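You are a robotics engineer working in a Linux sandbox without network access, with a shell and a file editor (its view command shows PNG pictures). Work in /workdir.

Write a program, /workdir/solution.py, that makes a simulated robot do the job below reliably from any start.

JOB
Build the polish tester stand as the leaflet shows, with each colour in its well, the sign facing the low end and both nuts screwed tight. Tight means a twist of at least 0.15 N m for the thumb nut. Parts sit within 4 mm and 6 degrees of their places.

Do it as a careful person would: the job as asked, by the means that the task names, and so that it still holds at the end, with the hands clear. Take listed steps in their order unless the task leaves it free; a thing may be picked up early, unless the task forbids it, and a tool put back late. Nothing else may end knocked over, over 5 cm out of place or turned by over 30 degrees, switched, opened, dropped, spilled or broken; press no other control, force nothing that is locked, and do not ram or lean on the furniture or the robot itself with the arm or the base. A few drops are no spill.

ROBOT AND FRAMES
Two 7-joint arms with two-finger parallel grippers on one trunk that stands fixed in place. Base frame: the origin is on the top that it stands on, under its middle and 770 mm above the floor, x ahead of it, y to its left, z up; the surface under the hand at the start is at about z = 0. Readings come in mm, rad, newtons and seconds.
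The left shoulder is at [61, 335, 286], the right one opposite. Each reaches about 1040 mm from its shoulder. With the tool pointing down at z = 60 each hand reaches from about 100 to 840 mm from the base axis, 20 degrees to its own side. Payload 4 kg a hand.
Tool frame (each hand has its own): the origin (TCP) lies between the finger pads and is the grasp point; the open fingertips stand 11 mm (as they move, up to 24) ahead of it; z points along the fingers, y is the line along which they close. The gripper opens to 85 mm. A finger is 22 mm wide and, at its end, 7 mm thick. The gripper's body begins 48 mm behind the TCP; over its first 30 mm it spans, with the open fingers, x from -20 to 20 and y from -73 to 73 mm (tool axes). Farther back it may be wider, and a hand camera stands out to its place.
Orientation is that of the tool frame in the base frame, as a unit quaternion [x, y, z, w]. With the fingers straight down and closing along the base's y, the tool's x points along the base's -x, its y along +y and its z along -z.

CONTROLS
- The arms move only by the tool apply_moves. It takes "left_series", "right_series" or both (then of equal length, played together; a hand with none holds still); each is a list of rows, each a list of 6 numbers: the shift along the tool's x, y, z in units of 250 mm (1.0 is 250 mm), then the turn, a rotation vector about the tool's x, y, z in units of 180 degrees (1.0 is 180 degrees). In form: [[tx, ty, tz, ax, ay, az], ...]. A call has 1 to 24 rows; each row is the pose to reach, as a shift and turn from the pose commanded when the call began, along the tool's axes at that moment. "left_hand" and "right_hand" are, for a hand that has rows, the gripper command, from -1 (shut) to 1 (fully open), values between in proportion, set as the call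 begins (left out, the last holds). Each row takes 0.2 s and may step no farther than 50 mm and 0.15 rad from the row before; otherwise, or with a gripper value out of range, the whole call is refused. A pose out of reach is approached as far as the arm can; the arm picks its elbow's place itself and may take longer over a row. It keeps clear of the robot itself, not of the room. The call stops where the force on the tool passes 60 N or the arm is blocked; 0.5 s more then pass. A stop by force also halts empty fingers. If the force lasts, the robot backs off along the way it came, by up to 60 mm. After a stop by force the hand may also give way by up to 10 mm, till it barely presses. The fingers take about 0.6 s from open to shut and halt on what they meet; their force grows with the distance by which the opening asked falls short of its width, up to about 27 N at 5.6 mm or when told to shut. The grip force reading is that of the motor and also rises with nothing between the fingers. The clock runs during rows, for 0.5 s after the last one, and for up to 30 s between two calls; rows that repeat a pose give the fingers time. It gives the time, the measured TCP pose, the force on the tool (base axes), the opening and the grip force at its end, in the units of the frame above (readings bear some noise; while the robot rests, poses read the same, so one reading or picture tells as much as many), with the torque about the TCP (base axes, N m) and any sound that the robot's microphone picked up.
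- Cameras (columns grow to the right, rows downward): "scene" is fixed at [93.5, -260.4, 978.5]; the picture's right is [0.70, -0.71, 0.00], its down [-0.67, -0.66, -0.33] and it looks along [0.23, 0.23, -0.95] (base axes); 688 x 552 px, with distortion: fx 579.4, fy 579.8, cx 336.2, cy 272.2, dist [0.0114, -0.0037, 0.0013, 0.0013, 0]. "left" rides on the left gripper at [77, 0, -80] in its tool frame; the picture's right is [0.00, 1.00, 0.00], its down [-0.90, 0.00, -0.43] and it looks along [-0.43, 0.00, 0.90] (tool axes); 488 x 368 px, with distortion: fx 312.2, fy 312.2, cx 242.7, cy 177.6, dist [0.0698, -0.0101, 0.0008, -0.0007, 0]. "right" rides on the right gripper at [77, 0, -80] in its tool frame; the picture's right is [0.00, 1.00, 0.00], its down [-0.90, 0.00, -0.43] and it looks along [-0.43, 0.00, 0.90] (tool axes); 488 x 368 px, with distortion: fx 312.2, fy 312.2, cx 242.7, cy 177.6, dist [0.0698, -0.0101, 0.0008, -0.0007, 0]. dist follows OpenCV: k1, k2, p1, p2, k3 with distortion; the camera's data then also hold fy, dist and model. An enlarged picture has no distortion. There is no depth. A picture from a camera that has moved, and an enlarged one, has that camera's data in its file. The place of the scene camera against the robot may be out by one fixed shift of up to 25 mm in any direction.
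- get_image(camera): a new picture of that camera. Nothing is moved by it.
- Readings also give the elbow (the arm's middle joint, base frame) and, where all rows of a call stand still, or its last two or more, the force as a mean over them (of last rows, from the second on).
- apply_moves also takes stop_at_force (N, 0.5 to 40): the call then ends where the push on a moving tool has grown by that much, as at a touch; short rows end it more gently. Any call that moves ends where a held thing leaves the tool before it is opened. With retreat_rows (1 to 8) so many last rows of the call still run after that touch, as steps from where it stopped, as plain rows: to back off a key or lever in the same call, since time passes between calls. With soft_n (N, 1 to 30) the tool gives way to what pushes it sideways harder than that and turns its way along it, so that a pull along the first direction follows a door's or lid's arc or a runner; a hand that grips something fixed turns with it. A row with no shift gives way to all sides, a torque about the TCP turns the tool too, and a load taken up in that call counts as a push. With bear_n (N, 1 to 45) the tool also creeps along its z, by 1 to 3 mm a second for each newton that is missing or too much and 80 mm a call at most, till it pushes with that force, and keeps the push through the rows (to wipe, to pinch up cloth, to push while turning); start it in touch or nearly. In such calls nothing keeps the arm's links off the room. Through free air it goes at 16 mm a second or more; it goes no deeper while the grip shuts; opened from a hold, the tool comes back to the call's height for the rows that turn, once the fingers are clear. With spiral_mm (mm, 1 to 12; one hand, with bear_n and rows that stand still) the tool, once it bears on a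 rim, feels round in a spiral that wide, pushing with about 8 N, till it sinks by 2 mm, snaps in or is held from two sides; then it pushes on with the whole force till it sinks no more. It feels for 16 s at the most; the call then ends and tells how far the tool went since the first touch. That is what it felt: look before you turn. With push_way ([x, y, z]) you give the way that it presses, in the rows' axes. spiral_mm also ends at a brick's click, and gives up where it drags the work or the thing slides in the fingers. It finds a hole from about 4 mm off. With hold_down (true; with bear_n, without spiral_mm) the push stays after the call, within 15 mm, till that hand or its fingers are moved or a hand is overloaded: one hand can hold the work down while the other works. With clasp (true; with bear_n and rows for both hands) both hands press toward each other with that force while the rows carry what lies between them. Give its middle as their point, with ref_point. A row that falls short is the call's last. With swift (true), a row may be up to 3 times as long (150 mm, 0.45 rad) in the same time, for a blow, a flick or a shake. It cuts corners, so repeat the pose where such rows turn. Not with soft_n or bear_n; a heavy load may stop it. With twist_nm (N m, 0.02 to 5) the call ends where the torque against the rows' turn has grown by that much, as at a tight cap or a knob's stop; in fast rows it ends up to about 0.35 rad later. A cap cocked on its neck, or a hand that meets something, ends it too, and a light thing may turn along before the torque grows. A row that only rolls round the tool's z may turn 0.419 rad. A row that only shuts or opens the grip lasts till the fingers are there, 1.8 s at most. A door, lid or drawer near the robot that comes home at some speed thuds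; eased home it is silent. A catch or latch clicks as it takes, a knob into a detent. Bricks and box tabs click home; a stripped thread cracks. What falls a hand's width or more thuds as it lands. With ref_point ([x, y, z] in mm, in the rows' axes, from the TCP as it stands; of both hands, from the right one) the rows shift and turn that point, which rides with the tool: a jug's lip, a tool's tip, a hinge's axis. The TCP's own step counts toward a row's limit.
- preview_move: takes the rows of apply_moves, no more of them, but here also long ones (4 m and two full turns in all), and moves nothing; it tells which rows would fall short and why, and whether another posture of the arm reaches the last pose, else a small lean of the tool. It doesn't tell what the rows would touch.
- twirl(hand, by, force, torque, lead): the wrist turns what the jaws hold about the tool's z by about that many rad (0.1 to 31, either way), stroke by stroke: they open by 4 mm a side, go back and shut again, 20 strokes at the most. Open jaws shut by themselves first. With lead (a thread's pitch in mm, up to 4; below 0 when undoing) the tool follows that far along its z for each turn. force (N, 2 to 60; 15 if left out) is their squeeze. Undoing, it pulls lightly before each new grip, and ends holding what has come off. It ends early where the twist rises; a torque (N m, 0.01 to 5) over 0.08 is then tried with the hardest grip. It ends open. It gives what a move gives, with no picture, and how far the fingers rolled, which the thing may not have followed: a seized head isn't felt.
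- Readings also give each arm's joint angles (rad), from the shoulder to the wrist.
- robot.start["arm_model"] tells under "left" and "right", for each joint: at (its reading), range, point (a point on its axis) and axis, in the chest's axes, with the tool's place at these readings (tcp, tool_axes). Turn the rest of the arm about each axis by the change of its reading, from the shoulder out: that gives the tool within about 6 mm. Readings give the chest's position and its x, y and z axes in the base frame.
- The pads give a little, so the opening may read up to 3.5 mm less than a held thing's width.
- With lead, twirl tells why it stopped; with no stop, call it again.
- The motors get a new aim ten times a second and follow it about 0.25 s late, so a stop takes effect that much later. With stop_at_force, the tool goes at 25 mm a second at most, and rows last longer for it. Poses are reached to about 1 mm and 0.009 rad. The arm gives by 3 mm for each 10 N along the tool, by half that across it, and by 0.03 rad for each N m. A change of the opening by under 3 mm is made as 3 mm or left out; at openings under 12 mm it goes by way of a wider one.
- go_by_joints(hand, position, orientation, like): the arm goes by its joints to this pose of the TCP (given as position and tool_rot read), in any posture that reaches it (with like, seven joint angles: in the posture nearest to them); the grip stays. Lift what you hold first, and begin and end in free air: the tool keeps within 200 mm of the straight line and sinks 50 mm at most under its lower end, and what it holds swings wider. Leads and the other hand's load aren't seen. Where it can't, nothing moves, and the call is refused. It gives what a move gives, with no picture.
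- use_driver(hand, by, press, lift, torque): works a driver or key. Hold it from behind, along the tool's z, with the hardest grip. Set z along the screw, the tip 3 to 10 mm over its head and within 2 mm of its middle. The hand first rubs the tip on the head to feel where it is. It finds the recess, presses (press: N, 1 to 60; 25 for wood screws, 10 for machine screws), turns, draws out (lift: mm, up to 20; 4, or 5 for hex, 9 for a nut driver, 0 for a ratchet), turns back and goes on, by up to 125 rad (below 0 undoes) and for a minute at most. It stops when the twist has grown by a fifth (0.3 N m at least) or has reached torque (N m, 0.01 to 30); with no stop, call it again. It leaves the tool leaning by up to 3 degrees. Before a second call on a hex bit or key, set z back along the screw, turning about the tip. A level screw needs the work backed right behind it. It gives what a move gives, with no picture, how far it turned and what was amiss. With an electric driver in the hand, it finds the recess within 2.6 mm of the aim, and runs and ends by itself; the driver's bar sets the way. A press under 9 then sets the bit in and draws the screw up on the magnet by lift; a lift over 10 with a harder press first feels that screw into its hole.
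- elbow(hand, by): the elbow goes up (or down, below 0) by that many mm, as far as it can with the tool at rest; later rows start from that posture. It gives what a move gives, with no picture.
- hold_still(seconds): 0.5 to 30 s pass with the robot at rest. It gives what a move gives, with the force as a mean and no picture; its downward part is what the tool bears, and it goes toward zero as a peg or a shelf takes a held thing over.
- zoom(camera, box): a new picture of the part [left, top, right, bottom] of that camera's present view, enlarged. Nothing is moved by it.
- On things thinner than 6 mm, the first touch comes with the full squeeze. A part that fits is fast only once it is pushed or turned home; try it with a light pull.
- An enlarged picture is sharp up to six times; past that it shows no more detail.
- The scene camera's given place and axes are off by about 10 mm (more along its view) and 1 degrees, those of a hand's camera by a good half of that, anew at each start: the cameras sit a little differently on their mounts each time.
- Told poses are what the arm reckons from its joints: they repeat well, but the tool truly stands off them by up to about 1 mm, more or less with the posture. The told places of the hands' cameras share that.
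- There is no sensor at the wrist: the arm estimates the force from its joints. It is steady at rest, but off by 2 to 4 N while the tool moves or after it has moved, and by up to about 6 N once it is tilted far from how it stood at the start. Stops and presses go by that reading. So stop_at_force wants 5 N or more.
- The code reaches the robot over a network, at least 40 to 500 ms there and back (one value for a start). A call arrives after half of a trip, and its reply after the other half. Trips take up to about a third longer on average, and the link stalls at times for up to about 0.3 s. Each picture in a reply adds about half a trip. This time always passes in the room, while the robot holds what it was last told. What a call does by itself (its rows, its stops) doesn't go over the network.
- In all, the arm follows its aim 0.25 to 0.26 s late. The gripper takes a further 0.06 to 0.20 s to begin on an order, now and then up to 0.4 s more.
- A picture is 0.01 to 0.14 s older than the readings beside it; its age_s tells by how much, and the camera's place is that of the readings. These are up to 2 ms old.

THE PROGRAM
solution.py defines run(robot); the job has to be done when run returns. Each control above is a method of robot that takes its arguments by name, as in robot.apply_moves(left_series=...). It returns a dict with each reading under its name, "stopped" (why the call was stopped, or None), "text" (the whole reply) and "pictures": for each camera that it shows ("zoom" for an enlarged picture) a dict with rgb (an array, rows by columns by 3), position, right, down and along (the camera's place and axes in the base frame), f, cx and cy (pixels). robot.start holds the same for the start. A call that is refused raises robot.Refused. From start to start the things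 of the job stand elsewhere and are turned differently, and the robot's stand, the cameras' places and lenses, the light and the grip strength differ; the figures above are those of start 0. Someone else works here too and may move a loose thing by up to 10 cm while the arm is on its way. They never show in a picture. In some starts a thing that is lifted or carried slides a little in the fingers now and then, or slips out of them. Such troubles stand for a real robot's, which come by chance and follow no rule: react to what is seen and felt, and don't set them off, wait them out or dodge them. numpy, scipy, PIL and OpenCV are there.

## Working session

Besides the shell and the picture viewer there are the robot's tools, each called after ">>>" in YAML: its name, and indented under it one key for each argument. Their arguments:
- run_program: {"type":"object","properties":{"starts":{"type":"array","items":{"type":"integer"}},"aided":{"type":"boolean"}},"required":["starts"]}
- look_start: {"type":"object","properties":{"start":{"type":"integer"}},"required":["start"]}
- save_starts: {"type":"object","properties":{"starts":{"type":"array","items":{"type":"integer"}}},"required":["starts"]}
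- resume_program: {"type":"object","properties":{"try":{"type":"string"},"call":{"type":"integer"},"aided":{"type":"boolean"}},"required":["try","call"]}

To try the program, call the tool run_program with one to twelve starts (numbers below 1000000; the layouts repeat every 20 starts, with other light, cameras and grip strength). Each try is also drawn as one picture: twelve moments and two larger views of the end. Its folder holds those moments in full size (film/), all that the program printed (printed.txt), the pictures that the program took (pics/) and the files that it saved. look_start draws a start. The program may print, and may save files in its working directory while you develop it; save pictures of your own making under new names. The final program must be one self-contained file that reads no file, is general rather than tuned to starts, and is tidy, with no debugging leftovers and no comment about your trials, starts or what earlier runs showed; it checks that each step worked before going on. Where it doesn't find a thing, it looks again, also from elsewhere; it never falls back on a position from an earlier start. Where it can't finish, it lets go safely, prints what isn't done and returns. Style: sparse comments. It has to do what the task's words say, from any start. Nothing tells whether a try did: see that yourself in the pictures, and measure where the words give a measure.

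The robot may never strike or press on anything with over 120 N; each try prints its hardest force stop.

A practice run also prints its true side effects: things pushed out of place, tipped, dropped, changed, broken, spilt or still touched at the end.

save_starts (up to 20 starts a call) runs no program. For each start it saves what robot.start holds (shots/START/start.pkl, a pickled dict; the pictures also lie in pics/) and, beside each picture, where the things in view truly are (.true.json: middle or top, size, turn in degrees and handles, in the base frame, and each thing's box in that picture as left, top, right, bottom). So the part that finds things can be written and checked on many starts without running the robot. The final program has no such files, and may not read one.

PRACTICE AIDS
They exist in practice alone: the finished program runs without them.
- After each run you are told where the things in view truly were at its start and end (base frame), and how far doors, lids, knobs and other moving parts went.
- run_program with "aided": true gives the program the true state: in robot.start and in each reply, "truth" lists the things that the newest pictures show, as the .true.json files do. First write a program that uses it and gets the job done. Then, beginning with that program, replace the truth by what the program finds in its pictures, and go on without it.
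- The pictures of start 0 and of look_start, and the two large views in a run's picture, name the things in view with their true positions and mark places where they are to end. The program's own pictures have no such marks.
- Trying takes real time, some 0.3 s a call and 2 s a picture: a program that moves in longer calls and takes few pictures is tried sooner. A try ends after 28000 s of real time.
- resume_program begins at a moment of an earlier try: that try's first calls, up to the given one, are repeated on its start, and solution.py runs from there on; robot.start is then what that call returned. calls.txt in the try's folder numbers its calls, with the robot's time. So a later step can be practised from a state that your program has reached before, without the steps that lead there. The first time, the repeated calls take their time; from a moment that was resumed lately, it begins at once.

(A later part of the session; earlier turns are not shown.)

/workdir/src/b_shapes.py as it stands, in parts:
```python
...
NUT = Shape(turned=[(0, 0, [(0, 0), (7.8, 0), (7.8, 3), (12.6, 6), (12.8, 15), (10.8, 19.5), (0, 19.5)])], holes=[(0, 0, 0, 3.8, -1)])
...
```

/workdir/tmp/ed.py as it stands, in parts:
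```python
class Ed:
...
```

```bash
cd /workdir; cat src/b_shapes.py src/c_fit.py
```

```text
# ---------------------------------------------------------------- shapes (mm, origin under the part)

def box(x0, x1, y0, y1, z0, z1):
    return np.array([[x0, y0, z0], [x1, y1, z1]], float)


def mirrored(*boxes):
    return list(boxes) + [box(-b[1, 0], -b[0, 0], b[0, 1], b[1, 1], b[0, 2], b[1, 2]) for b in boxes]


def box_distance(P, B):
    """Signed distance of points (..., 3) from boxes (m, 2, 3), as (..., m)."""
    d = np.abs(P[..., None, :] - B.mean(1)) - (B[:, 1] - B[:, 0]) / 2
    return np.linalg.norm(np.maximum(d, 0), axis=-1) + np.minimum(d.max(-1), 0)


def ring(n):
    a = np.arange(n) * 2 * np.pi / n
    return np.c_[np.cos(a), np.sin(a), np.zeros(n)]


class Shape:
    """Boxes, solids turned about an upright axis (x, y, [(radius, z), ...]) and round holes (x, y, z, radius, facing)."""

    def __init__(self, boxes=(), turned=(), holes=()):
        self.boxes = np.array(boxes, float).reshape(-1, 2, 3)
        self.turned = [(np.array([x, y, 0.0]), np.array(p, float)) for x, y, p in turned]
        self.holes = holes
        drums = [(c[0], c[1], (a[0] + b[0]) / 2, a[1], b[1]) for c, p in self.turned for a, b in zip(p, p[1:]) if b[1] > a[1]]
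        self.drums = np.array(drums, float).reshape(-1, 5)
        self.hull = np.array([*self.boxes, *(box(x - r, x + r, y - r, y + r, a, b) for x, y, r, a, b in drums)])
        self.lo, self.hi = self.hull[:, 0].min(0), self.hull[:, 1].max(0)
        self.middle, self.radius = (self.lo + self.hi) / 2, np.linalg.norm(self.hi - self.lo) / 2

    def distance(self, P):
        x, y, r, a, b = self.drums.T
        u, v = np.hypot(P[..., :1] - x, P[..., 1:2] - y) - r, np.abs(P[..., 2:] - (a + b) / 2) - (b - a) / 2
        d = np.hypot(np.maximum(u, 0), np.maximum(v, 0)) + np.minimum(np.maximum(u, v), 0)
        return np.concatenate([box_distance(P, self.boxes), d], -1).min(-1)

    @cached_property
    def edges(self):
        """Samples of the edges: place, direction and the normals of the two faces that meet there."""
        out, E = [], np.eye(3)
        for b in self.boxes:
            for k in range(3):
                i, j = (k + 1) % 3, (k + 2) % 3
                n = max(1, int((b[1, k] - b[0, k] - 2) / min(3, (b[1, k] - b[0, k]) / 5 + 0.5)))
                for si, sj in ((0, 0), (0, 1), (1, 0), (1, 1)):
                    P = np.zeros((n, 3))
                    P[:, k] = b[0, k] + 1 + (np.arange(n) + 0.5) / n * (b[1, k] - b[0, k] - 2)
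                    P[:, i], P[:, j] = b[si, i], b[sj, j]
                    u, v = E[i] * (2 * si - 1), E[j] * (2 * sj - 1)
                    free = np.all([self.distance(P + 0.2 * w) > 0 for w in (u + v, u - v, v - u)], 0)
                    out += [(p, E[k], u, v) for p in P[free]]
        for x, y, z, r, facing in self.holes:
            out += [((x, y, z) + r * d, np.cross(UP, d), facing * UP, -d) for d in ring(int(16 + r))]
        for c, profile in self.turned:
            normals = self.profile_normals(profile)
            for (r, z), a, b in zip(profile[1:], normals, normals[1:]):
                out += [(c + r * d + z * UP, np.cross(UP, d), a[0] * d + a[1] * UP, b[0] * d + b[1] * UP) for d in ring(int(12 + 2 * r))]
        return np.array(out)

    @staticmethod
    def profile_normals(profile):
        d = np.diff(profile, axis=0)
        return unit(np.c_[d[:, 1], -d[:, 0]])

    def outline(self, eye):
        """Edge samples that face an eye (in the shape's frame), the flanks of turned solids included."""
        E = self.edges
        facing = np.einsum("nkj,nj->nk", E[:, 2:], unit(eye - E[:, 0]))
        sharp = np.sum(E[:, 2] * E[:, 3], 1) < 0.65
        out = [E[(facing.max(1) > 0.05) & (sharp | (facing.min(1) < 0.05))]]
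        for c, profile in self.turned:
            e = eye - c
            for a, b, n in zip(profile, profile[1:], self.profile_normals(profile)):
                cos = (a[0] * n[0] - (e[2] - a[1]) * n[1]) / (np.hypot(e[0], e[1]) * n[0] + 1e-9)
                if abs(cos) < 0.97 and b[1] - a[1] > 2:
                    k = int(np.linalg.norm(b - a) / 1.5)
                    S = a + (b - a) * ((np.arange(k) + 0.5) / k)[:, None]
                    for sign in (-1, 1):
                        angle = np.arctan2(e[1], e[0]) + sign * np.arccos(cos)
                        d = np.array([np.cos(angle), np.sin(angle), 0])
                        along, normal = unit((b - a)[0] * d + (b - a)[1] * UP), n[0] * d + n[1] * UP
                        out.append(np.array([(c + r * d + z * UP, along, normal, normal) for r, z in S]))
        return np.concatenate(out)

    def hides(self, P, eye, grow=0.0):
        """Whether the shape stands between each point and the eye, all in its own frame."""
        D = eye - P
        D[np.abs(D) < 1e-6] = 1e-6
        hidden = np.zeros(len(P), bool)
        if len(self.boxes):
            a = (self.boxes[:, 0] - grow - P[:, None]) / D[:, None]
            b = (self.boxes[:, 1] + grow - P[:, None]) / D[:, None]
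            near, far = np.minimum(a, b).max(-1), np.maximum(a, b).min(-1)
            hidden |= (np.minimum(far, 1) > np.maximum(near, 0)).any(1)
        for x, y, r, z0, z1 in self.drums:
            Q, DD = P[:, :2] - (x, y), (D[:, :2] ** 2).sum(1)
            mid = -(Q * D[:, :2]).sum(1) / DD
            half = np.sqrt(np.maximum(mid ** 2 - ((Q ** 2).sum(1) - (r + grow) ** 2) / DD, 0))
            a, b = (z0 - grow - P[:, 2]) / D[:, 2], (z1 + grow - P[:, 2]) / D[:, 2]
            hidden |= np.minimum(np.minimum(mid + half, np.maximum(a, b)), 1) > np.maximum(np.maximum(mid - half, np.minimum(a, b)), 0)
        return hidden

    def silhouette(self):
        """Sets of points whose convex hulls together make up the shape."""
        corners = [np.array(np.meshgrid(*b.T)).reshape(3, -1).T for b in self.boxes]
        return corners + [np.r_[(x, y, a) + r * ring(10), (x, y, b) + r * ring(10)] for x, y, r, a, b in self.drums]

    @cached_property
    def skin(self):
        """Points spread just under the surface."""
        P = qmc.Halton(3, scramble=False).random(6000) * (self.hi - self.lo) + self.lo
        depth = -self.distance(P)
        return P[(depth > 1.5) & (depth < 5)][:70]


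SPAN = 74.0          # slots, pegs and studs lie this far to each side of the stand's middle
WELLS, WELL_Z = (-45.0, 0.0, 45.0), 3.0
PEG_Y, STEP_Z = (-43.0, 9.0), (34.0, 68.0)
NOTCH_Y, NOTCH_Z, POST_Y, POST_Z, STUD_Z = 26.0, 40.7, 55.0, 150.0, 169.2
FLOOR_Z, RAIL_Z, BOARD_Z = 14.0, 28.0, 8.0

BASE = Shape([box(-99.3, 99.3, -81.4, 81.4, 0, 13.2)] + mirrored(
    box(59.6, 68.7, -75.8, 75.8, 13, RAIL_Z), box(79.4, 88.4, -75.8, 75.8, 13, RAIL_Z),
    box(68.7, 79.4, -75.8, -67.2, 13, RAIL_Z), box(68.7, 79.4, 67.2, 75.8, 13, RAIL_Z)))
SIDE = Shape(
    [box(-5, 5, -67, -17, 0, STEP_Z[0]), box(-5, 5, -17, 21.6, 0, STEP_Z[1]), box(-5, 5, 21.6, 30.4, 0, NOTCH_Z),
     box(-5, 5, 30.4, 43, 0, STEP_Z[1]), box(-5, 5, 43, 67, 0, POST_Z)],
    [(0, y, [(3.5, z), (3.5, z + 12.2), (2.3, z + 14.4), (0, z + 14.4)]) for y, z in zip(PEG_Y, STEP_Z)]
    + [(0, POST_Y, [(3, POST_Z), (3, STUD_Z - 1), (2, STUD_Z), (0, STUD_Z)])])
BRACE = Shape([box(-88, 88, -4, 4, 8.2, 35), box(-68.3, 68.3, -4, 4, 0, 8.2)] + mirrored(box(79.7, 88, -4, 4, 0, 8.2)))
TRAY = Shape([box(-87, 87, -22, 22, 0, 15)],
             holes=[(x, 0, 15, 16.2, 1) for x in WELLS] + [(x, 0, z, 4, f) for x in (-SPAN, SPAN) for z, f in ((15, 1), (0, -1))])
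SIGN = Shape([box(-87, 87, -11, 11, 0, 8), box(-40.2, 40.2, -4, 4, 8, 56)], holes=[(x, 0, 8, 4, 1) for x in (-SPAN, SPAN)])
BOTTLE = Shape(turned=[(0, 0, [(0, 0), (14.2, 0), (15.5, 1.5), (15.5, 29), (14.8, 32.5), (12.8, 35.8), (9.5, 38), (7, 38.5),
                               (7, 40), (9.2, 40), (8.8, 72), (0, 72)])])
NUT = Shape(turned=[(0, 0, [(0, 0), (7.8, 0), (7.8, 3), (12.6, 6), (12.8, 15), (10.8, 19.5), (0, 19.5)])], holes=[(0, 0, 0, 3.8, -1)])

BOARDS = Shape([box(-100, 100, -140, 140, 0, BOARD_Z)]), Shape([box(-120, 120, -130, 130, 0, BOARD_Z)])
LEAFLET = Shape([box(-210, 210, 0, 320, 0, 6)])
RACKS = {SIDE: Shape(mirrored(box(6, 14, -67, 67, 0, 13))),
         BRACE: Shape(mirrored(box(24, 56, 4.5, 14, 0, 13), box(24, 56, -14, -4.5, 0, 13)))}

HAND = Shape([box(-22, 22, -66, 66, -95, -48), box(55, 100, -22, 22, -108, -66), box(-66, 0, -24, 24, -122, -70)],
             [(0, 0, [(0, -320), (46, -320), (46, -85), (0, -85)])])
LINK = Shape(turned=[(0, 0, [(0, -50), (55, -50), (55, 390), (0, 390)])])
SHOULDER_POST = Shape(turned=[(0, 0, [(0, 0), (52, 0), (52, 350), (0, 350)])])
SHOULDER = Shape(turned=[(0, 0, [(0, -72), (46, -72), (46, 72), (0, 72)])])
MAST = Shape([box(-100, 88, -55, 55, 0, 110), box(-300, 15, -20, 20, 0, 1000)])
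CLUTTER = Shape([box(-900, 900, 140, 600, 0, 345), box(-900, 900, 235, 600, 0, 620)])     # past a board's edge, at the table's ends
SHELF = Shape([box(-900, 240, -400, 400, 785, 1100)])
WALL = Shape([box(-900, 900, 0, 300, 0, 1000)])

# The ways a thing can lie on a level top, the usual one first.
UPRIGHT, QUARTER = np.eye(4), np.pi / 2
RESTS = {SIDE: [UPRIGHT, ry(QUARTER), ry(-QUARTER)],
         BRACE: [UPRIGHT, rx(QUARTER)],
         TRAY: [UPRIGHT, rx(QUARTER), rx(np.pi)],
         SIGN: [UPRIGHT, rx(rad(-98)), rx(rad(98))],
         BOTTLE: [UPRIGHT, ry(QUARTER), ry(rad(70)), ry(rad(50))],
         NUT: [UPRIGHT, ry(QUARTER), ry(np.pi)]}
# The ways in which it may be set down to be taken anew.
STANCES = {shape: rests if shape in (SIDE, SIGN) else [UPRIGHT, ry(QUARTER)] for shape, rests in RESTS.items()}
ROUND, PLATES = (BOTTLE, NUT), (BASE, LEAFLET, *BOARDS)


def resting(shape, R):
    """The pose in which the shape, turned by R, rests on z = 0 with its middle over the origin."""
    x, y, _ = place(R, shape.middle)
    return at(-x, -y, -carry(R, shape.edges[:, 0])[:, 2].min()) @ R


def nearest_twin(shape, T, like):
    """Of the poses that look the same as T, the one nearest to another."""
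    M = T[:3, :3].T @ like[:3, :3]
    a = np.arctan2(M[1, 0] - M[0, 1], M[0, 0] + M[1, 1])
    return T if shape is SIDE else T @ rz(a if shape in ROUND else np.pi * (abs(a) > QUARTER))


class Body:
    """A shape at pose T, which is None while its place isn't known. A part's slot is where it belongs in the base's frame."""

    def __init__(self, shape, T=None, colour=None, name=None):
        self.shape, self.T, self.colour, self.name = shape, T, colour, name
        self.slot, self.mates, self.last, self.strokes = UPRIGHT, [], None, 0

    @property
    def middle(self):
        return place(self.T, self.shape.middle)

    @property
    def frame(self):
        """Level axes at the body's middle."""
        return pose(self.middle)

    @property
    def points(self):
        return carry(self.T, self.shape.edges[:, 0])

    @property
    def heights(self):
        z = self.points[:, 2]
        return z.min(), z.max()

    def gap_to(self, P):
        return self.shape.distance(carry(inv(self.T), P)).min()

    def forget(self):
        self.last, self.T = self.middle, None


# ---------------------------------------------------------------- pictures and fitting

def fingertip(gap):
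    """How far ahead of the TCP the fingers end at this opening."""
    return np.interp(gap, [0, 20, 40, 60, 75, 85], [24, 23.5, 21.7, 18.3, 14.5, 11])


def camera_pose(picture):
    axes = np.array([picture[k] for k in ("right", "down", "along")]).T
    return pose(picture["position"], Rotation.from_matrix(axes).as_matrix())


@lru_cache
def finger_shape(gap):
    """The fingers and their links at one opening, as they stand in a picture's way."""
    g, z = gap / 2, fingertip(gap)
    one = [box(-11, 11, g + 1.2, g + 7, z - 38, z), box(-8, 8, g + 2, g + 15, z - 45, z - 8), box(-20, 20, g + 0.5, g + 34, z - 70, z - 38)]
    return Shape(one + [np.sort(b * (1, -1, 1), 0) for b in one])


class View:
    """One picture without distortion. T is the camera's pose; blinds are the pieces of the arms that may stand in its way."""

    def __init__(self, picture, mount, blinds):
        self.f, self.centre = picture["f"], np.array([picture["cx"], picture["cy"]])
        self.rgb = np.asarray(picture["rgb"], np.uint8)
        self.size = np.array(self.rgb.shape[1::-1])
        self.told = camera_pose(picture)
        self.T = self.told @ mount
        self.blinds = blinds
        self.smooth = cv2.GaussianBlur(np.sqrt(self.rgb.astype(np.float32) + 8) * 24, (0, 0), 0.8)
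        self.odds = None

    def project(self, P):
        Q = (P - self.T[:3, 3]) @ self.T[:3, :3]
        return self.f * Q[..., :2] / np.maximum(Q[..., 2:], 1) + self.centre

    def on_level(self, uv, z):
        D = np.c_[(np.atleast_2d(uv) - self.centre) / self.f, np.ones(len(np.atleast_2d(uv)))] @ self.T[:3, :3].T
        return self.T[:3, 3] + D * ((z - self.T[2, 3]) / np.minimum(D[:, 2], -1e-3))[:, None]

    def pull(self, P, normal):
        """How fast (px per mm) points move along their normals in the picture as they move in space."""
        Q = (P - self.T[:3, 3]) @ self.T[:3, :3]
        return (self.f / Q[:, 2:] * np.c_[normal, -np.sum(normal * Q[:, :2], 1) / Q[:, 2]]) @ self.T[:3, :3].T

    def pixel(self, p):
        """The size in mm of a pixel at point p."""
        return (p - self.T[:3, 3]) @ self.T[:3, 2] / self.f

    def sees(self, P, bodies, own=None, border=3):
        uv = self.project(P)
        seen = np.all((uv > border) & (uv < self.size - 1 - border), 1)
        eye = self.T[:3, 3]
        for b in [*bodies, *self.blinds]:
            if seen.any():
                rays = unit(P[seen] - eye)
                if np.linalg.norm(np.cross(rays, b.middle - eye), axis=1).min() > b.shape.radius + 3:
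                    continue
            back = inv(b.T)
            seen[seen] = ~b.shape.hides(carry(back, P[seen]), place(back, eye), -0.3 if b is own else 1.5 if b in self.blinds else 0.8)
        return seen

    def edges_of(self, body, bodies):
        """The body's visible edge samples: points in its own frame and their outward normals in the picture."""
        E = body.shape.outline(place(inv(body.T), self.T[:3, 3]))
        R, P = body.T[:3, :3], carry(body.T, E[:, 0])
        out = (E[:, 2] + E[:, 3]) @ R.T
        grounded = (P[:, 2] < 9.5) & (out[:, 2] < -0.5)
        keep = ~grounded & self.sees(P + 0.15 * out, [body] + [b for b in bodies if b is not body], body)
        E, P, out = E[keep], P[keep], out[keep]
        uv = self.project(P)
        along = self.project(P + E[:, 1] @ R.T) - uv
        normal = unit(along[:, ::-1] * (1, -1))
        normal *= np.where(np.sum((self.project(P + out) - uv) * normal, 1) < 0, -1, 1)[:, None]
        keep = np.linalg.norm(along, axis=1) * self.pixel(body.middle) > 0.25
        return E[keep, 0], normal[keep]

    def strength(self, uv, normal, offsets):
        """How sharply the colour changes across each edge sample, at these offsets (px) along its normal."""
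        total = 0
        for side in (-1.5, 0, 1.5):
            Q = (uv + side * normal[:, ::-1] * (1, -1))[:, None] + np.asarray(offsets)[:, None] * normal[:, None]
            total = total + sample(self.smooth, Q + 0.7 * normal[:, None]) - sample(self.smooth, Q - 0.7 * normal[:, None])
        return np.linalg.norm(total, axis=-1) / 3

    def match(self, uv, normal, reach):
        """For each edge sample, the offset (px) of the likeliest edge within reach, and a weight for it."""
        offsets = np.arange(-np.ceil(reach) - 1, np.ceil(reach) + 1.1, 0.5)
        S = self.strength(uv, normal, offsets)
        peak = (S[:, 1:-1] > S[:, :-2]) & (S[:, 1:-1] >= S[:, 2:])
        merit = peak * S[:, 1:-1] / (S[:, 1:-1] + 30) * np.exp(-0.5 * (offsets[1:-1] / (0.7 * reach)) ** 2)
        k, n = merit.argmax(1) + 1, np.arange(len(uv))
        a, b, c = S[n, k - 1], S[n, k], S[n, k + 1]
        found = offsets[k] + 0.25 * (a - c) / np.minimum(a - 2 * b + c, -1e-6)
        return np.where(merit.max(1) > 0, found, 0), (merit.max(1) > 0) * b ** 2 / (b ** 2 + 14 ** 2)


def sample(image, uv):
    flat = np.asarray(uv, np.float32).reshape(-1, 2)
    grid = np.zeros((-(-max(len(flat), 1) // 1024) * 1024, 2), np.float32)
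    grid[:len(flat)] = flat
    got = cv2.remap(image, grid.reshape(-1, 1024, 2), None, cv2.INTER_LINEAR, borderMode=cv2.BORDER_REPLICATE)
    return got.reshape(-1, *image.shape[2:])[:len(flat)].reshape(*np.shape(uv)[:-1], *image.shape[2:])


def moved(frame, motion):
    return frame @ pose(motion[:3], turn(motion[3:])) @ inv(frame)


def motion_rows(frame, P, pull):
    return np.c_[pull @ frame[:3, :3], np.cross(P - frame[:3, 3], pull) @ frame[:3, :3]]


class Freedom:
    """A rigid motion that a fit may give to some bodies or views: shifts (mm) and turns (degrees) in a frame, with their spreads."""

    def __init__(self, things, frame, shift, tilt):
        self.things = list(things)
        self.frames = dict(zip(map(id, self.things), frame if isinstance(frame, list) else [frame] * len(self.things)))
        self.spread = np.r_[np.broadcast_to(shift, 3), rad(np.broadcast_to(tilt, 3))] + 1e-6
        self.moved = np.zeros(6)

    def rows(self, thing, P, pull):
        if id(thing) not in self.frames:
            return np.zeros((len(P), 6))
        return motion_rows(self.frames[id(thing)], P, pull)

    def apply(self, step):
        self.moved += step
        for thing in self.things:
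            thing.T = moved(self.frames[id(thing)], step) @ thing.T


def pair_edges(views, bodies, others, reach):
    """Model edge samples paired with picture edges found within reach (mm)."""
    pairs = []
    for view in views:
        for body in bodies:
            X, normal = view.edges_of(body, [*bodies, *others])
            if len(X):
                uv, pixel = view.project(carry(body.T, X)), view.pixel(body.middle)
                offset, weight = view.match(uv, normal, max(1.5, reach / pixel))
                pairs.append((view, body, X, normal, uv + offset[:, None] * normal, weight, max(0.5, 0.4 * reach / pixel)))
    return pairs


def adjust(pairs, freedoms, rounds=3, trust=1.0):
    """Robust least squares over the freedoms. Returns the covariance of their motions."""
    prior = np.concatenate([f.spread for f in freedoms]) ** -2.0
    H = np.diag(prior)
    for _ in range(rounds):
        H, g = np.diag(prior), -prior * np.concatenate([f.moved for f in freedoms])
        for view, body, X, normal, target, weight, scale in pairs:
            P = carry(body.T, X)
            miss, pull = np.sum((target - view.project(P)) * normal, 1), view.pull(P, normal)
            J = np.hstack([f.rows(body, P, pull) - f.rows(view, P, pull) for f in freedoms])
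            w = weight / (1 + (miss / (scale * trust)) ** 2) / (2 * scale) ** 2
            H, g = H + J.T * w @ J, g + J.T @ (w * miss)
        for f, step in zip(freedoms, np.linalg.solve(H, g).reshape(-1, 6)):
            f.apply(step)
    return np.linalg.inv(H)


def fit(views, bodies, freedoms, others=(), reaches=(3, 1.5, 0.8, 0.5)):
    for reach in reaches:
        covariance = adjust(pair_edges(views, bodies, others, reach), freedoms)
    return covariance


def agreement(views, body, others=(), within=0.5):
    """The share of the body's visible edge samples that lie on a picture edge, and their number. Edges of all directions count alike."""
    shares, counts = [0.0], [1e-9]
    for view, _, X, normal, target, weight, _ in pair_edges(views, [body], others, 1.5 * within):
        hits = weight * (np.abs(np.sum((target - view.project(carry(body.T, X))) * normal, 1)) < max(1.0, within / view.pixel(body.middle)))
        angle = np.arctan2(normal[:, 1], normal[:, 0])
        group = np.rint((angle - np.angle(np.exp(2j * angle).sum()) / 2) / (np.pi / 4)) % 4
        for k in set(group):
            shares.append(hits[group == k].mean())
            counts.append(np.sum(group == k))
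    return np.average(shares, weights=np.minimum(counts, 25)), sum(counts)


def likeness(views, body, others=(), within=0.5):
    """The agreement in each picture, averaged by how much of the body shows there."""
    shares, counts = np.array([agreement([view], body, others, within) for view in views]).T
    return shares @ np.minimum(counts, 40) / (np.minimum(counts, 40).sum() + 5)


def snap(views, bodies, frame, motions, others=()):
    """Tries these small motions (n, 6) of the bodies in a frame and keeps the one that puts most edges on picture edges."""
    score = np.zeros(len(motions), np.float32)
    for view in views:
        for body in bodies:
            X, normal = view.edges_of(body, [*bodies, *others])
            X, normal = X[::1 + len(X) // 200], normal[::1 + len(X) // 200]
            if len(X):
                P = carry(body.T, X)
                slide = motions.astype(np.float32) @ motion_rows(frame, P, view.pull(P, normal)).T.astype(np.float32)
                reach = int(min(np.abs(slide).max(), 90)) + 2
                S = view.strength(view.project(P), normal, np.arange(-reach, reach + 1.0))
                S = cv2.GaussianBlur(S / (S + 25), (0, 1), max(0.5, 0.4 / view.pixel(body.middle)))
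                index = np.clip(slide + (reach + 0.5), 0, 2 * reach).astype(np.int32) + np.arange(len(X), dtype=np.int32) * (2 * reach + 1)
                score += S.take(index).sum(1)
    size = np.abs(motions / (np.abs(motions).max(0) + 1e-9)).max(1)
    best = motions[np.argmax(score * (1 - 0.03 * size))]
    for body in bodies:
        body.T = moved(frame, best) @ body.T


def lattice(x=(0, 1), y=(0, 1), z=(0, 1), roll=(0, 1), pitch=(0, 1), yaw=(0, 1)):
    """All motions within (range, step) of each shift (mm) and turn (degrees)."""
    axes = [np.arange(-int(r / s), int(r / s) + 1) * s for r, s in (x, y, z, roll, pitch, yaw)]
    return np.stack(np.meshgrid(*axes), -1).reshape(-1, 6) * np.r_[1, 1, 1, rad([1, 1, 1])]
```

```bash
cd /workdir; cat src/d_find.py
```

```text
# ---------------------------------------------------------------- finding things by their colours

# Each colour as it looks beside wood of colour WOOD: two shades that it ranges between, and how far it strays from them.
WOOD = (195, 150, 98)
PALETTE = {"wood": ((200, 160, 111), (170, 124, 76), 0.028), "board": ((206, 187, 152), (137, 112, 84), 0.028),
           "white": ((232, 230, 225), (180, 171, 157), 0.028),
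           "brown": ((150, 98, 66), (108, 65, 38), 0.036), "pink": ((224, 194, 195), (134, 94, 97), 0.023),
           "black": ((92, 93, 95), (22, 18, 15), 0.055), "gold": ((156, 105, 29), (125, 74, 9), 0.055),
           "red": ((135, 58, 47), (151, 26, 26), 0.064), "orange": ((190, 104, 58), (183, 76, 22), 0.05),
           "yellow": ((172, 143, 62), (178, 140, 25), 0.055), "green": ((80, 100, 62), (60, 115, 63), 0.075),
           "blue": ((70, 80, 100), (48, 76, 130), 0.057), "purple": ((104, 74, 100), (88, 50, 110), 0.065)}


def tone(rgb):
    """Brightness and two colour ratios."""
    return np.log(np.asarray(rgb, np.float32) + 10) @ np.array([[0.1, 1, 0], [0.1, -1, 1], [0.1, 0, -1]], np.float32)


def wood_tone(view, guess, steady):
    """The tone of the table's wood in a picture. With steady, only its brightness may differ from the guess."""
    F = tone(cv2.blur(view.rgb, (3, 3))[::4, ::4]).reshape(-1, 3)
    for width in (0.08, 0.08) if steady else (0.2, 0.12, 0.08):
        like = F[(np.linalg.norm((F - guess)[:, 1:], axis=1) < width) & (np.abs(F[:, 0] - guess[0]) < 0.15)]
        if len(like) > 300:
            guess = np.r_[np.median(like[:, 0]), guess[1:]] if steady else np.median(like, 0)
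    return guess


def colour_odds(rgb, wood):
    """For each colour of the palette, the chance that these pixels show it."""
    F = tone(rgb) - np.float32(wood) + tone(WOOD)
    odds = {}
    for name, (a, b, stray) in PALETTE.items():
        D, along = F - tone(a), tone(b) - tone(a)
        length = float(np.linalg.norm(along))
        t = D @ (along / length)
        far = np.einsum("...k,...k", D, D) - t * t + (t - np.clip(t, 0, length)) ** 2
        odds[name] = 1 / np.square(np.square(1 + far / (5 * stray ** 2))) / (stray ** 2 * (length + 2.5 * stray))
    odds["black"] += 3 * np.clip((tone((55, 55, 55))[0] - F[..., 0]) / 0.1, 0, 1)
    total = sum(odds.values()) + 0.3
    return {name: p / total for name, p in odds.items()}


def odds_of(view):
    if view.odds is None:
        view.odds = colour_odds(cv2.GaussianBlur(view.rgb, (0, 0), 0.7), view.wood)
    return view.odds


def clear_of(view, bodies):
    """A picture that is 0 where these bodies or the arms stand and 1 elsewhere."""
    mask = np.ones(view.rgb.shape[:2], np.uint8)
    for body in [*bodies, *view.blinds]:
        for corners in body.shape.silhouette():
            P = carry(body.T, corners)
            if view.pixel(P).max() * view.f > 20:
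                cv2.fillConvexPoly(mask, cv2.convexHull(np.rint(np.clip(view.project(P), -1e5, 1e5)).astype(np.int32)), 0)
    return cv2.erode(mask, np.ones((3, 3), np.uint8)).astype(np.float32)


class Evidence:
    """The chance of each colour on level planes over a part of the table, from several views, known bodies left out."""

    def __init__(self, views, lo, hi, cell, known):
        self.views, self.lo, self.cell = views, np.asarray(lo, float), cell
        self.size = tuple(np.ceil((np.asarray(hi) - lo) / cell).astype(int) + 1)
        self.masks = [clear_of(v, known) for v in views]
        self.pictures, self.levels = {}, {}

    def warped(self, pictures, z):
        total = np.zeros(self.size[::-1], np.float32)
        for view, picture in zip(self.views, pictures):
            K = np.array([[view.f, 0, view.centre[0]], [0, view.f, view.centre[1]], [0, 0, 1]])
            H = K @ inv(view.T)[:3] @ np.array([[self.cell, 0, self.lo[0]], [0, self.cell, self.lo[1]], [0, 0, z], [0, 0, 1]])
            total += cv2.warpPerspective(picture, H, self.size, flags=cv2.INTER_LINEAR | cv2.WARP_INVERSE_MAP)
        return total

    def level(self, colour, z):
        z = round(z / 5) * 5
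        if colour not in self.pictures:
            self.pictures[colour] = [odds_of(v)[colour] * m for v, m in zip(self.views, self.masks)]
        if z not in self.levels:
            self.levels[z] = self.warped(self.masks, z) + 0.15
        if (colour, z) not in self.levels:
            self.levels[colour, z] = (self.warped(self.pictures[colour], z) + 0.03) / self.levels[z]
        return self.levels[colour, z]


def border(points, offset, count=32):
    """Level points spread along the outline of some points, so far outside it."""
    corners = cv2.convexHull(points[:, :2].astype(np.float32))[:, 0]
    rim = np.concatenate([np.linspace(a, b, 2 + int(np.linalg.norm(b - a)))[:-1] + offset * unit((b - a)[::-1] * (1, -1))
                          for a, b in zip(corners, np.roll(corners, -1, 0))])
    return np.c_[rim[np.linspace(0, len(rim), count, endpoint=False).astype(int)], np.zeros(count)]


def patches_of(body):
    """The colours that a body shows, each with points where it does."""
    shape, P = body.shape, body.shape.skin
    if shape in PLATES:
        P = border(shape.edges[:, 0], -8, 48) + shape.boxes[0, 1, 2] * UP
    patches = [(body.colour, P)]
    if shape is BOTTLE:
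        patches = [(body.colour, P[P[:, 2] < 34]), ("white", P[P[:, 2] > 42])]
    return [(colour, carry(body.T, P)) for colour, P in patches]


def pattern(bodies):
    """The bodies' coloured patches, then a ring of points round the first body where its colour should have ended."""
    first, edge = bodies[0], bodies[0].shape.edges[:, 0]
    if first.shape in PLATES:
        around = carry(first.T, border(edge, 8, 48) + first.shape.boxes[0, 1, 2] * UP)
    else:
        around = border(carry(first.T, edge), 7) + (first.heights[0] + 6) * UP
    return [patch for b in bodies for patch in patches_of(b)] + [(first.colour, around)]


def search(views, bodies, headings, lo, hi, known=(), cell=4.0, count=2):
    """The likeliest places between lo and hi for a group of bodies that is given at the origin, as (score, motion)."""
    patches = pattern(bodies)
    pad = int(max(np.linalg.norm(P[:, :2], axis=1).max() for _, P in patches) / cell) + 2
    evidence = Evidence(views, np.asarray(lo) - pad * cell, np.asarray(hi) + pad * cell, cell, known)
    layers = [[evidence.level(colour, z) for z in P[:, 2]] for colour, P in patches]
    nx, ny = np.array(evidence.size) - 2 * pad
    best, facing = np.full((ny, nx), -1, np.float32), np.zeros((ny, nx))
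    for a in headings:
        means = np.zeros((len(patches), ny, nx), np.float32)
        for mean, (_, P), levels in zip(means, patches, layers):
            for (i, j), level in zip(np.rint(carry(rz(a), P)[:, :2] / cell).astype(int) + pad, levels):
                cv2.scaleAdd(level[j:j + ny, i:i + nx], 1 / len(P), mean, mean)
        score = means[:-1].prod(0) ** (1 / (len(means) - 1)) * (1 - 0.8 * means[-1])
        facing[score > best] = a
        best = np.maximum(best, score)
    found, r = [], int(max(22, bodies[0].shape.radius / 2) / cell)
    for _ in range(count):
        j, i = np.unravel_index(best.argmax(), best.shape)
        found.append((float(best[j, i]), at(lo[0] + i * cell, lo[1] + j * cell) @ rz(facing[j, i])))
        best[max(j - r, 0):j + r + 1, max(i - r, 0):i + r + 1] = -1
    return found


def headings_for(shape, rest):
    level = abs(rest[2, 2]) > 0.99
    if shape in ROUND and level:
        return [0.0]
    return np.arange(0, np.pi if level and shape in (BASE, TRAY, BRACE, SIGN) else 2 * np.pi, min(0.25, 7 / shape.radius))


def presence(view, body, others):
    """How much of its colour a body shows where it is thought to be. None if too little of it is in view."""
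    colour, P = patches_of(body)[0]
    seen = view.sees(P, others, border=8)
    return float(sample(odds_of(view)[colour], view.project(P[seen])).mean()) if seen.mean() > 0.45 else None


def guess_poses(views, part, known, near, count=4):
    """Poses, of any turn, in which a part fills the space near a point where the pictures show its colour and no known body does."""
    cell, shape, rng = 4.0, part.shape, np.random.default_rng(0)
    lo, size = np.r_[near[:2] - 180, -2 * cell], np.array([91, 91, 56])
    P = lo + cell * np.indices(size).reshape(3, -1).T
    solid = P[:, 2] < -1
    for body in known:
        close = np.linalg.norm(P - body.middle, axis=1) < body.shape.radius
        solid[close] |= body.shape.distance(carry(inv(body.T), P[close])) < -1.5
    patches, spaces = patches_of(Body(shape, UPRIGHT, part.colour)), []
    seen = [view.sees(P, [b for b in known if b.colour]) for view in views]
    for colour, _ in patches:
        votes = np.zeros(len(P), np.float32)
        for view, shown in zip(views, seen):
            vote = (np.minimum(2 * odds_of(view)[colour], 1) - 0.5) * clear_of(view, [b for b in known if b.colour == colour])
            votes[shown] += sample(vote, view.project(P[shown]))
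        spaces.append(np.where(solid, -len(views), votes).reshape(size))
    points = [np.r_[Q, rim] for (_, Q), rim in zip(patches, rims_of(shape))]

    def score(R, p):
        cells = [np.clip(np.rint((Q @ R.transpose(0, 2, 1) + p[:, None] - lo) / cell), 0, size - 1).astype(int) for Q in points]
        return sum(space[c[..., 0], c[..., 1], c[..., 2]].mean(1) * weight for space, c, weight in zip(spaces, cells, (1, 0.5)))

    likely = np.maximum(uniform_filter(spaces[0], 2).ravel(), 1e-3).astype(float) ** 4
    R = Rotation.random(40000, rng).as_matrix()
    p = rng.choice(P, len(R), p=likely / likely.sum()) - np.einsum("nij,nj->ni", R, rng.choice(points[0], len(R)))
    for spread, keep in zip(np.geomspace(12, 1.5, 14), np.geomspace(600, 150, 14).astype(int)):
        best = np.argsort(-score(R, p))[:keep]
        R, p = R[best, None], p[best, None]
        jitter = rng.normal(size=(2, keep, 30, 3)) * (np.arange(30) > 0)[:, None] * spread
        turned = turn(jitter[0].reshape(-1, 3) / shape.radius).reshape(keep, 30, 3, 3) @ R
        p = p + (R - turned) @ shape.middle + jitter[1] / 2
        pick = score(turned.reshape(-1, 3, 3), p.reshape(-1, 3)).reshape(keep, 30).argmax(1)
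        R, p = turned[np.arange(keep), pick], p[np.arange(keep), pick]
    poses = []
    for k in np.argsort(-score(R, p)):
        T = pose(p[k], R[k])
        if len(poses) < count and all(np.dot(apart(other, nearest_twin(shape, T, other)), (1, shape.radius)) > 14 for other in poses):
            poses.append(T)
    return poses


def rims_of(shape):
    """Points just inside a shape's edges, for each of its patches."""
    E = shape.edges[::1 + len(shape.edges) // 70]
    P = E[:, 0] - 1.2 * (E[:, 2] + E[:, 3])
    return [P[P[:, 2] < 34], P[P[:, 2] > 42]] if shape is BOTTLE else [P]


def sheet(view, T, us, vs):
    """The picture's colours on a grid in the plane z = 0 of a frame, a row for each v."""
    P = carry(T, np.stack([*np.meshgrid(us, vs), np.zeros((len(vs), len(us)))], -1))
    return sample(view.rgb.astype(np.float32), view.project(P)), P


def gold_strip(view, T):
    """How much yellower the middle of the base's -y edge is than the rest of that edge."""
    us = np.arange(-76, 77, 2.0)
    rgb, P = sheet(view, T @ at(z=FLOOR_Z - 1), us, np.arange(-86, -78, 0.5))
    seen = view.sees(P[8], [])
    yellow = np.log((rgb[..., 1] + 10) / (rgb[..., 2] + 10))
    middle, ends = seen & (abs(us) < 41), seen & (abs(us) > 50)
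    if middle.sum() < 20 or ends.sum() < 8:
        return 0.0
    return float((np.median(yellow[:, middle], 1) - np.median(yellow[:, ends], 1)).max())


def lettering(view, T):
    """How much the middle of the sign's -y face stands out from its margins."""
    us = np.arange(-35, 35.1, 0.5)
    rgb, _ = sheet(view, T @ at(y=-4) @ rx(QUARTER), us, np.arange(15, 46, 0.5))
    warm = rgb[..., 0] + rgb[..., 1] - 1.5 * rgb[..., 2]
    return float(np.percentile(warm[:, abs(us) < 17], 88) - np.percentile(warm[:, abs(us) > 25], 70))
```

```bash
cd /workdir; for d in runs/02[0-2]_start*; do awk '/===== nut/{f=1} f' $d/log.txt | grep -E "feel True|wiggle" | cut -c1-110 | sed "s|^|${d:5} |"; done
```

```text
020_start103 [368 736s] feel True to go 3.8 F [-0.3 -0.5  1.7]  q3 0.17
020_start103 [388 778s] feel True to go 7.8 F [-0.4  1.5  0.6] (0.5 0.6 4.8 | 0.3 -0.0 0.0) q3 0.04
020_start103 [493 1027s] feel True to go 4.6 F [0.5 0.3 0.6]  q3 -0.24
020_start103 [511 1059s] feel True to go 14.4 F [ 0.9  1.3 -1.2] (1.0 0.8 11.4 | 0.4 0.1 0.0) q3 -0.02
020_start103 [512 1063s] wiggle True 1 [-0.8 -0.3 -2.9] [ 0.6 -0.4 -0.7]
020_start103 [513 1065s] feel True to go 9.1 F [-1.3  1.7  2. ] (0.3 1.1 6.1 | -0.1 -0.3 -0.0) q3 -0.02
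020_start104 [425 830s] feel True to go 4.6 F [1.8 1.1 1.3]  q3 0.33
020_start104 [442 863s] feel True to go 4.3 F [1.6 0.1 1.4]  q3 0.23
020_start104 [461 896s] feel True to go 13.1 F [0.1 0.5 1.9] (0.8 0.3 10.1 | 0.2 0.1 0.0) q3 0.17
020_start104 [462 900s] wiggle True 1 [ 0.4  0.2 -2.6] [-1.6  1.6 -0.3]
020_start104 [463 902s] feel True to go 8.2 F [0.4 0.5 1.2] (0.2 0.9 5.1 | 0.1 0.1 0.0) q3 0.17
020_start104 [561 1101s] feel True to go 4.3 F [0.3 0.2 2.3]  q3 -0.06
020_start104 [579 1133s] feel True to go 12.5 F [ 1.9 -3.3  0.9] (-0.8 0.3 9.4 | 0.1 -0.1 -0.0) q3 -0.03
020_start104 [581 1141s] wiggle False 2 [ 0.5 -0.5  0. ] [ 0.2 -0.3  4.7]
020_start104 [589 1148s] feel True to go 12.5 F [-0.7 -2.4  0.4] (-0.2 0.2 9.5 | -0.0 0.0 -0.0) q3 -0.02
020_start104 [590 1152s] wiggle True 1 [ 0.6 -0.8 -2.4] [ 0.5  0.9 -0.9]
020_start104 [591 1154s] feel True to go 7.4 F [-0.5 -0.6  2.3] (0.3 -1.1 4.4 | -0.0 0.0 -0.0) q3 -0.02
020_start105 [350 614s] feel True to go 7.4 F [ 0.6 -0.4  0.6] (1.1 0.3 4.3 | -0.1 -0.0 -0.0) q3 0.91
020_start105 [453 843s] feel True to go 8.5 F [-0.3 -0.4  0.8] (0.9 0.1 5.5 | -0.1 0.1 -0.0) q3 0.28
020_start105 [580 1113s] feel True to go 34.9 F [ 0.  -2.2 -6.7]  q3 0.42
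020_start105 [588 1127s] feel True to go 9.7 F [-0.4 -1.5  0.7]  q3 -0.71
020_start105 [595 1137s] feel True to go 13.9 F [ 2.6  2.5 -7. ]  q3 -0.69
020_start105 [602 1146s] feel True to go 33.8 F [-0.5  2.1 -8.3]  q3 -0.67
020_start105 [681 1359s] feel True to go 12.3 F [-0.9 -0.7  0.7]  q3 0.39
020_start105 [700 1402s] feel True to go 9.8 F [0.5 0.6 0. ]  q3 0.48
020_start113 [363 607s] feel True to go 8.7 F [-1.6 -1.3 -1.3] (-0.1 -0.1 5.7 | -0.0 -0.1 -0.0) q3 0.19
020_start113 [496 906s] feel True to go 4.7 F [ 0.3 -1.   0.7]  q3 0.43
020_start113 [516 943s] feel True to go 12.6 F [-1.   0.   0.7] (-0.6 -0.1 9.5 | 0.1 -0.1 -0.0) q3 0.30
020_start113 [518 951s] wiggle False 2 [-0.1 -0.2  0.1] [0.5 1.5 5.5]
020_start113 [526 960s] feel True to go 7.4 F [ 0.6 -0.5  0.1] (-0.2 -0.2 4.4 | -0.2 0.1 0.0) q3 0.31
021_start115 [347 688s] feel True to go 4.7 F [1.  0.8 1.1]  q3 0.21
021_start115 [367 724s] feel True to go 13.6 F [-1.2 -0.3 -2.1] (-0.4 -0.8 10.5 | -0.1 -0.0 0.0) q3 0.62
021_start115 [369 732s] wiggle False 2 [-0.1  0.4 -0.1] [-1.   0.6  6.5]
021_start115 [377 740s] feel True to go 13.0 F [0.9 1.3 0. ] (-0.3 0.4 10.0 | 0.3 -0.1 0.0) q3 0.62
021_start115 [379 748s] wiggle False 2 [ 0.2  0.  -0.1] [-2.1  0.4  4.7]
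021_start115 [387 757s] feel True to go 13.7 F [-0.7 -1.1  3.9] (-0.1 0.1 10.7 | -0.1 0.4 -0.0) q3 0.62
021_start115 [389 765s] wiggle False 2 [ 0.1 -0.3 -0.1] [-2.2 -1.1  4.6]
021_start115 [395 772s] feel True to go 13.2 F [-1.1 -0.8  0.8] (-0.3 0.1 10.2 | 0.0 -0.4 -0.0) q3 0.62
021_start115 [397 780s] wiggle False 2 [-0.1  0.1 -0.1] [-1.5  1.4  5.5]
021_start115 [405 788s] feel True to go 13.1 F [ 0.1 -1.8 -1.3] (-1.1 -0.2 10.1 | 0.1 0.2 -0.0) q3 0.62
021_start115 [406 792s] wiggle True 1 [ 1.2  0.3 -2.5] [-1.2 -0.8 -0.8]
021_start115 [407 794s] feel True to go 8.5 F [-0.2  0.3  0.8] (0.6 -0.1 5.5 | -0.1 0.2 -0.0) q3 0.62
021_start115 [519 1045s] feel True to go 4.0 F [-0.5 -0.5  0.1]  q3 0.14
021_start115 [538 1084s] feel True to go 8.6 F [1.3 1.1 1.1] (0.5 0.0 5.6 | 0.1 -0.2 0.0) q3 -0.46
021_start117 [394 832s] feel True to go 8.1 F [-1.5  0.4  1.2] (-0.5 -0.6 5.1 | 0.0 0.0 0.0) q3 0.24
021_start117 [534 1192s] feel True to go 2.9 F [ 1.  -0.2  2.2]  q3 -0.39
021_start117 [554 1235s] feel True to go 11.6 F [0.3 0.1 0.8] (-0.9 -0.0 8.6 | -0.1 0.1 -0.0) q3 0.25
021_start117 [555 1240s] wiggle True 1 [ 0.5  0.3 -3.1] [ 1.5 -0.7  1.5]
021_start117 [556 1241s] feel True to go 6.6 F [0.1 0.4 1.1] (-0.4 -0.5 3.5 | 0.0 0.1 -0.0) q3 0.25
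021_start118 [398 886s] feel True to go 6.3 F [ 0.5  0.  -0.7] (-0.6 0.8 3.2 | -0.0 -0.1 0.0) q3 -0.51
021_start118 [517 1162s] feel True to go 6.5 F [ 0.   0.2 -0.6] (0.2 1.0 3.4 | 0.3 -0.2 0.0) q3 -0.52
022_start120 [394 774s] feel True to go 11.7 F [ 1.3  1.  -1.9] (0.8 0.2 8.6 | 0.2 0.1 -0.0) q3 -0.04
022_start120 [395 778s] wiggle True 1 [-0.5 -0.2 -2.1] [0.3 0.4 1.3]
022_start120 [396 779s] feel True to go 7.0 F [0.  0.6 0.7] (0.2 -0.3 4.0 | 0.2 0.1 0.0) q3 -0.04
022_start120 [631 1464s] feel True to go 7.7 F [1.6 0.  2.3]  q3 0.48
022_start120 [653 1517s] feel True to go 7.4 F [ 3.5 -1.1  2.1]  q3 -0.26
022_start120 [681 1581s] feel True to go 8.1 F [-0.1 -0.8  0.9] (-0.1 0.0 5.1 | 0.0 -0.0 -0.0) q3 0.48
022_start125 [403 776s] feel True to go 7.6 F [-0.4 -2.  -1. ] (0.6 -0.4 4.6 | 0.2 0.1 0.0) q3 -0.01
022_start125 [552 1123s] feel True to go 6.8 F [ 1.2  0.6 -0.7] (0.4 0.2 3.8 | -0.1 -0.1 0.0) q3 0.34
022_start129 [378 719s] feel True to go 7.0 F [-1.6 -0.4  0.6]  q3 -0.57
022_start129 [399 761s] feel True to go 9.1 F [0.9 0.  0.7] (-0.3 -0.1 6.1 | 0.2 0.1 0.0) q3 -0.56
022_start129 [504 994s] feel True to go 6.7 F [0.3 1.  1.2]  q3 -0.23
022_start129 [524 1033s] feel True to go 11.3 F [ 0.4 -0.5  0.4] (0.2 -1.0 8.2 | 0.2 -0.1 -0.0) q3 -0.28
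022_start129 [526 1041s] wiggle True 2 [ 0.1  0.7 -3. ] [0.5 1.4 0.5]
022_start129 [527 1043s] feel True to go 6.0 F [ 0.1 -0.6  0.9] (0.4 -0.2 3.0 | -0.0 0.1 -0.0) q3 -0.29
022_start131 [335 548s] feel True to go 6.8 F [-0.7  0.3  0.3]  q3 0.04
022_start131 [354 576s] feel True to go 12.5 F [-0.5 -0.8  1.1] (-0.6 0.9 9.5 | 0.3 0.0 -0.0) q3 0.43
022_start131 [356 584s] wiggle False 2 [-0.  -0.1 -0.1] [-0.4 -1.8  3.7]
022_start131 [364 591s] feel True to go 7.1 F [0.6 0.5 0.8] (0.5 -0.3 4.1 | -0.1 -0.3 0.0) q3 0.43
022_start131 [469 792s] feel True to go 7.0 F [1.  0.4 1.1]  q3 -0.18
022_start131 [487 818s] feel True to go 11.8 F [-0.7  0.2  0.4] (-0.4 0.8 8.7 | 0.1 0.1 0.0) q3 0.09
022_start131 [488 822s] wiggle True 1 [ 0.9 -0.3 -2.2] [ 0.6 -1.7 -0.6]
022_start131 [489 824s] feel True to go 7.0 F [ 0.6 -1.1  0.4] (-0.3 0.4 3.9 | 0.1 -0.3 0.0) q3 0.09
022_start134 [350 651s] feel True to go 7.6 F [0.1 0.8 3.2]  q3 0.35
022_start134 [372 698s] feel True to go 7.6 F [-1.8  1.5  1.8] (0.4 0.5 4.6 | 0.2 0.1 0.0) q3 0.04
022_start134 [532 1070s] feel True to go 7.3 F [-1.2 -0.4  1.3]  q3 -0.58
022_start134 [552 1105s] feel True to go 7.2 F [ 0.4  1.1 -0.2] (0.5 0.5 4.2 | 0.1 -0.1 0.0) q3 -0.09
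022_start136 [347 680s] feel True to go 7.9 F [ 0.7 -1.   1.1] (0.1 0.4 4.9 | -0.1 0.2 -0.0) q3 0.34
022_start136 [494 1027s] feel True to go 10.9 F [0.4 0.5 1.9] (0.0 0.2 7.9 | 0.0 -0.1 -0.0) q3 0.02
022_start136 [496 1036s] wiggle False 2 [ 0.   0.  -0.5] [ 0.4 -0.4  2.8]
022_start136 [504 1045s] feel True to go 10.9 F [-2.2 -1.5  2.6] (-0.3 0.1 7.9 | 0.3 0.2 -0.0) q3 0.03
022_start136 [506 1053s] wiggle False 2 [-0.3 -0.2 -0.2] [-0.1 -1.   3.8]
022_start136 [556 1188s] feel True to go 4.4 F [0.1 0.7 0.3]  q3 0.40
022_start136 [576 1234s] feel True to go 7.9 F [-0.1 -2.   2.9]  q3 -0.12
022_start136 [597 1275s] feel True to go 7.1 F [-1.1  0.3  0.6] (0.6 0.3 4.0 | 0.1 0.2 -0.0) q3 -0.68
022_start139 [396 836s] feel True to go 11.6 F [-1.  -1.   0.3] (0.5 -0.4 8.6 | -0.0 -0.1 -0.0) q3 -0.01
022_start139 [397 840s] wiggle True 1 [-0.6  1.2 -3. ] [-1.8  0.4 -0.6]
022_start139 [398 842s] feel True to go 6.6 F [ 0.1 -0.8  0.5] (0.3 0.2 3.6 | -0.1 -0.3 -0.0) q3 -0.02
022_start139 [499 1080s] feel True to go 6.7 F [-1.   0.4  1.1]  q3 0.38
022_start139 [518 1115s] feel True to go 13.6 F [-1.8 -0.4  1.7] (0.1 0.2 10.6 | 0.0 -0.1 -0.0) q3 0.36
022_start139 [519 1120s] wiggle True 1 [-0.4 -0.8 -2.9] [-2.7 -4.1  0.8]
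022_start139 [520 1121s] feel True to go 8.6 F [ 2.8  2.9 -3.2] (0.3 -1.1 5.6 | -0.2 -0.1 0.0) q3 0.36
```

```bash
cd /workdir; cp -r src tmp/src_023; python3 - <<'E'
exec(open('tmp/ed.py').read())
with Ed('src/h_job.py') as r:
    r("depth = 7.5 if part.shape is NUT else 3.0","depth = 6.7 if part.shape is NUT else 3.0")
    r("""                sweeps = [2.5 * along, 4 * along] if short > 18 else [4 * across, 6 * across]
""","""                sweeps = [2.5 * along, 4 * along] if short > 18 else [4 * across, 6 * across]
            elif part.shape is NUT:
                sweeps += [2.3 * (along + across), 2.3 * (along - across)]
""")
with Ed('src/e_scene.py') as r:
    r("12 if part.shape is NUT else 3.5","9 if part.shape is NUT else 3.5")
E
python3 build.py dev steps=99 setbacks=25 minutes=170
```

```text
(no output)
```

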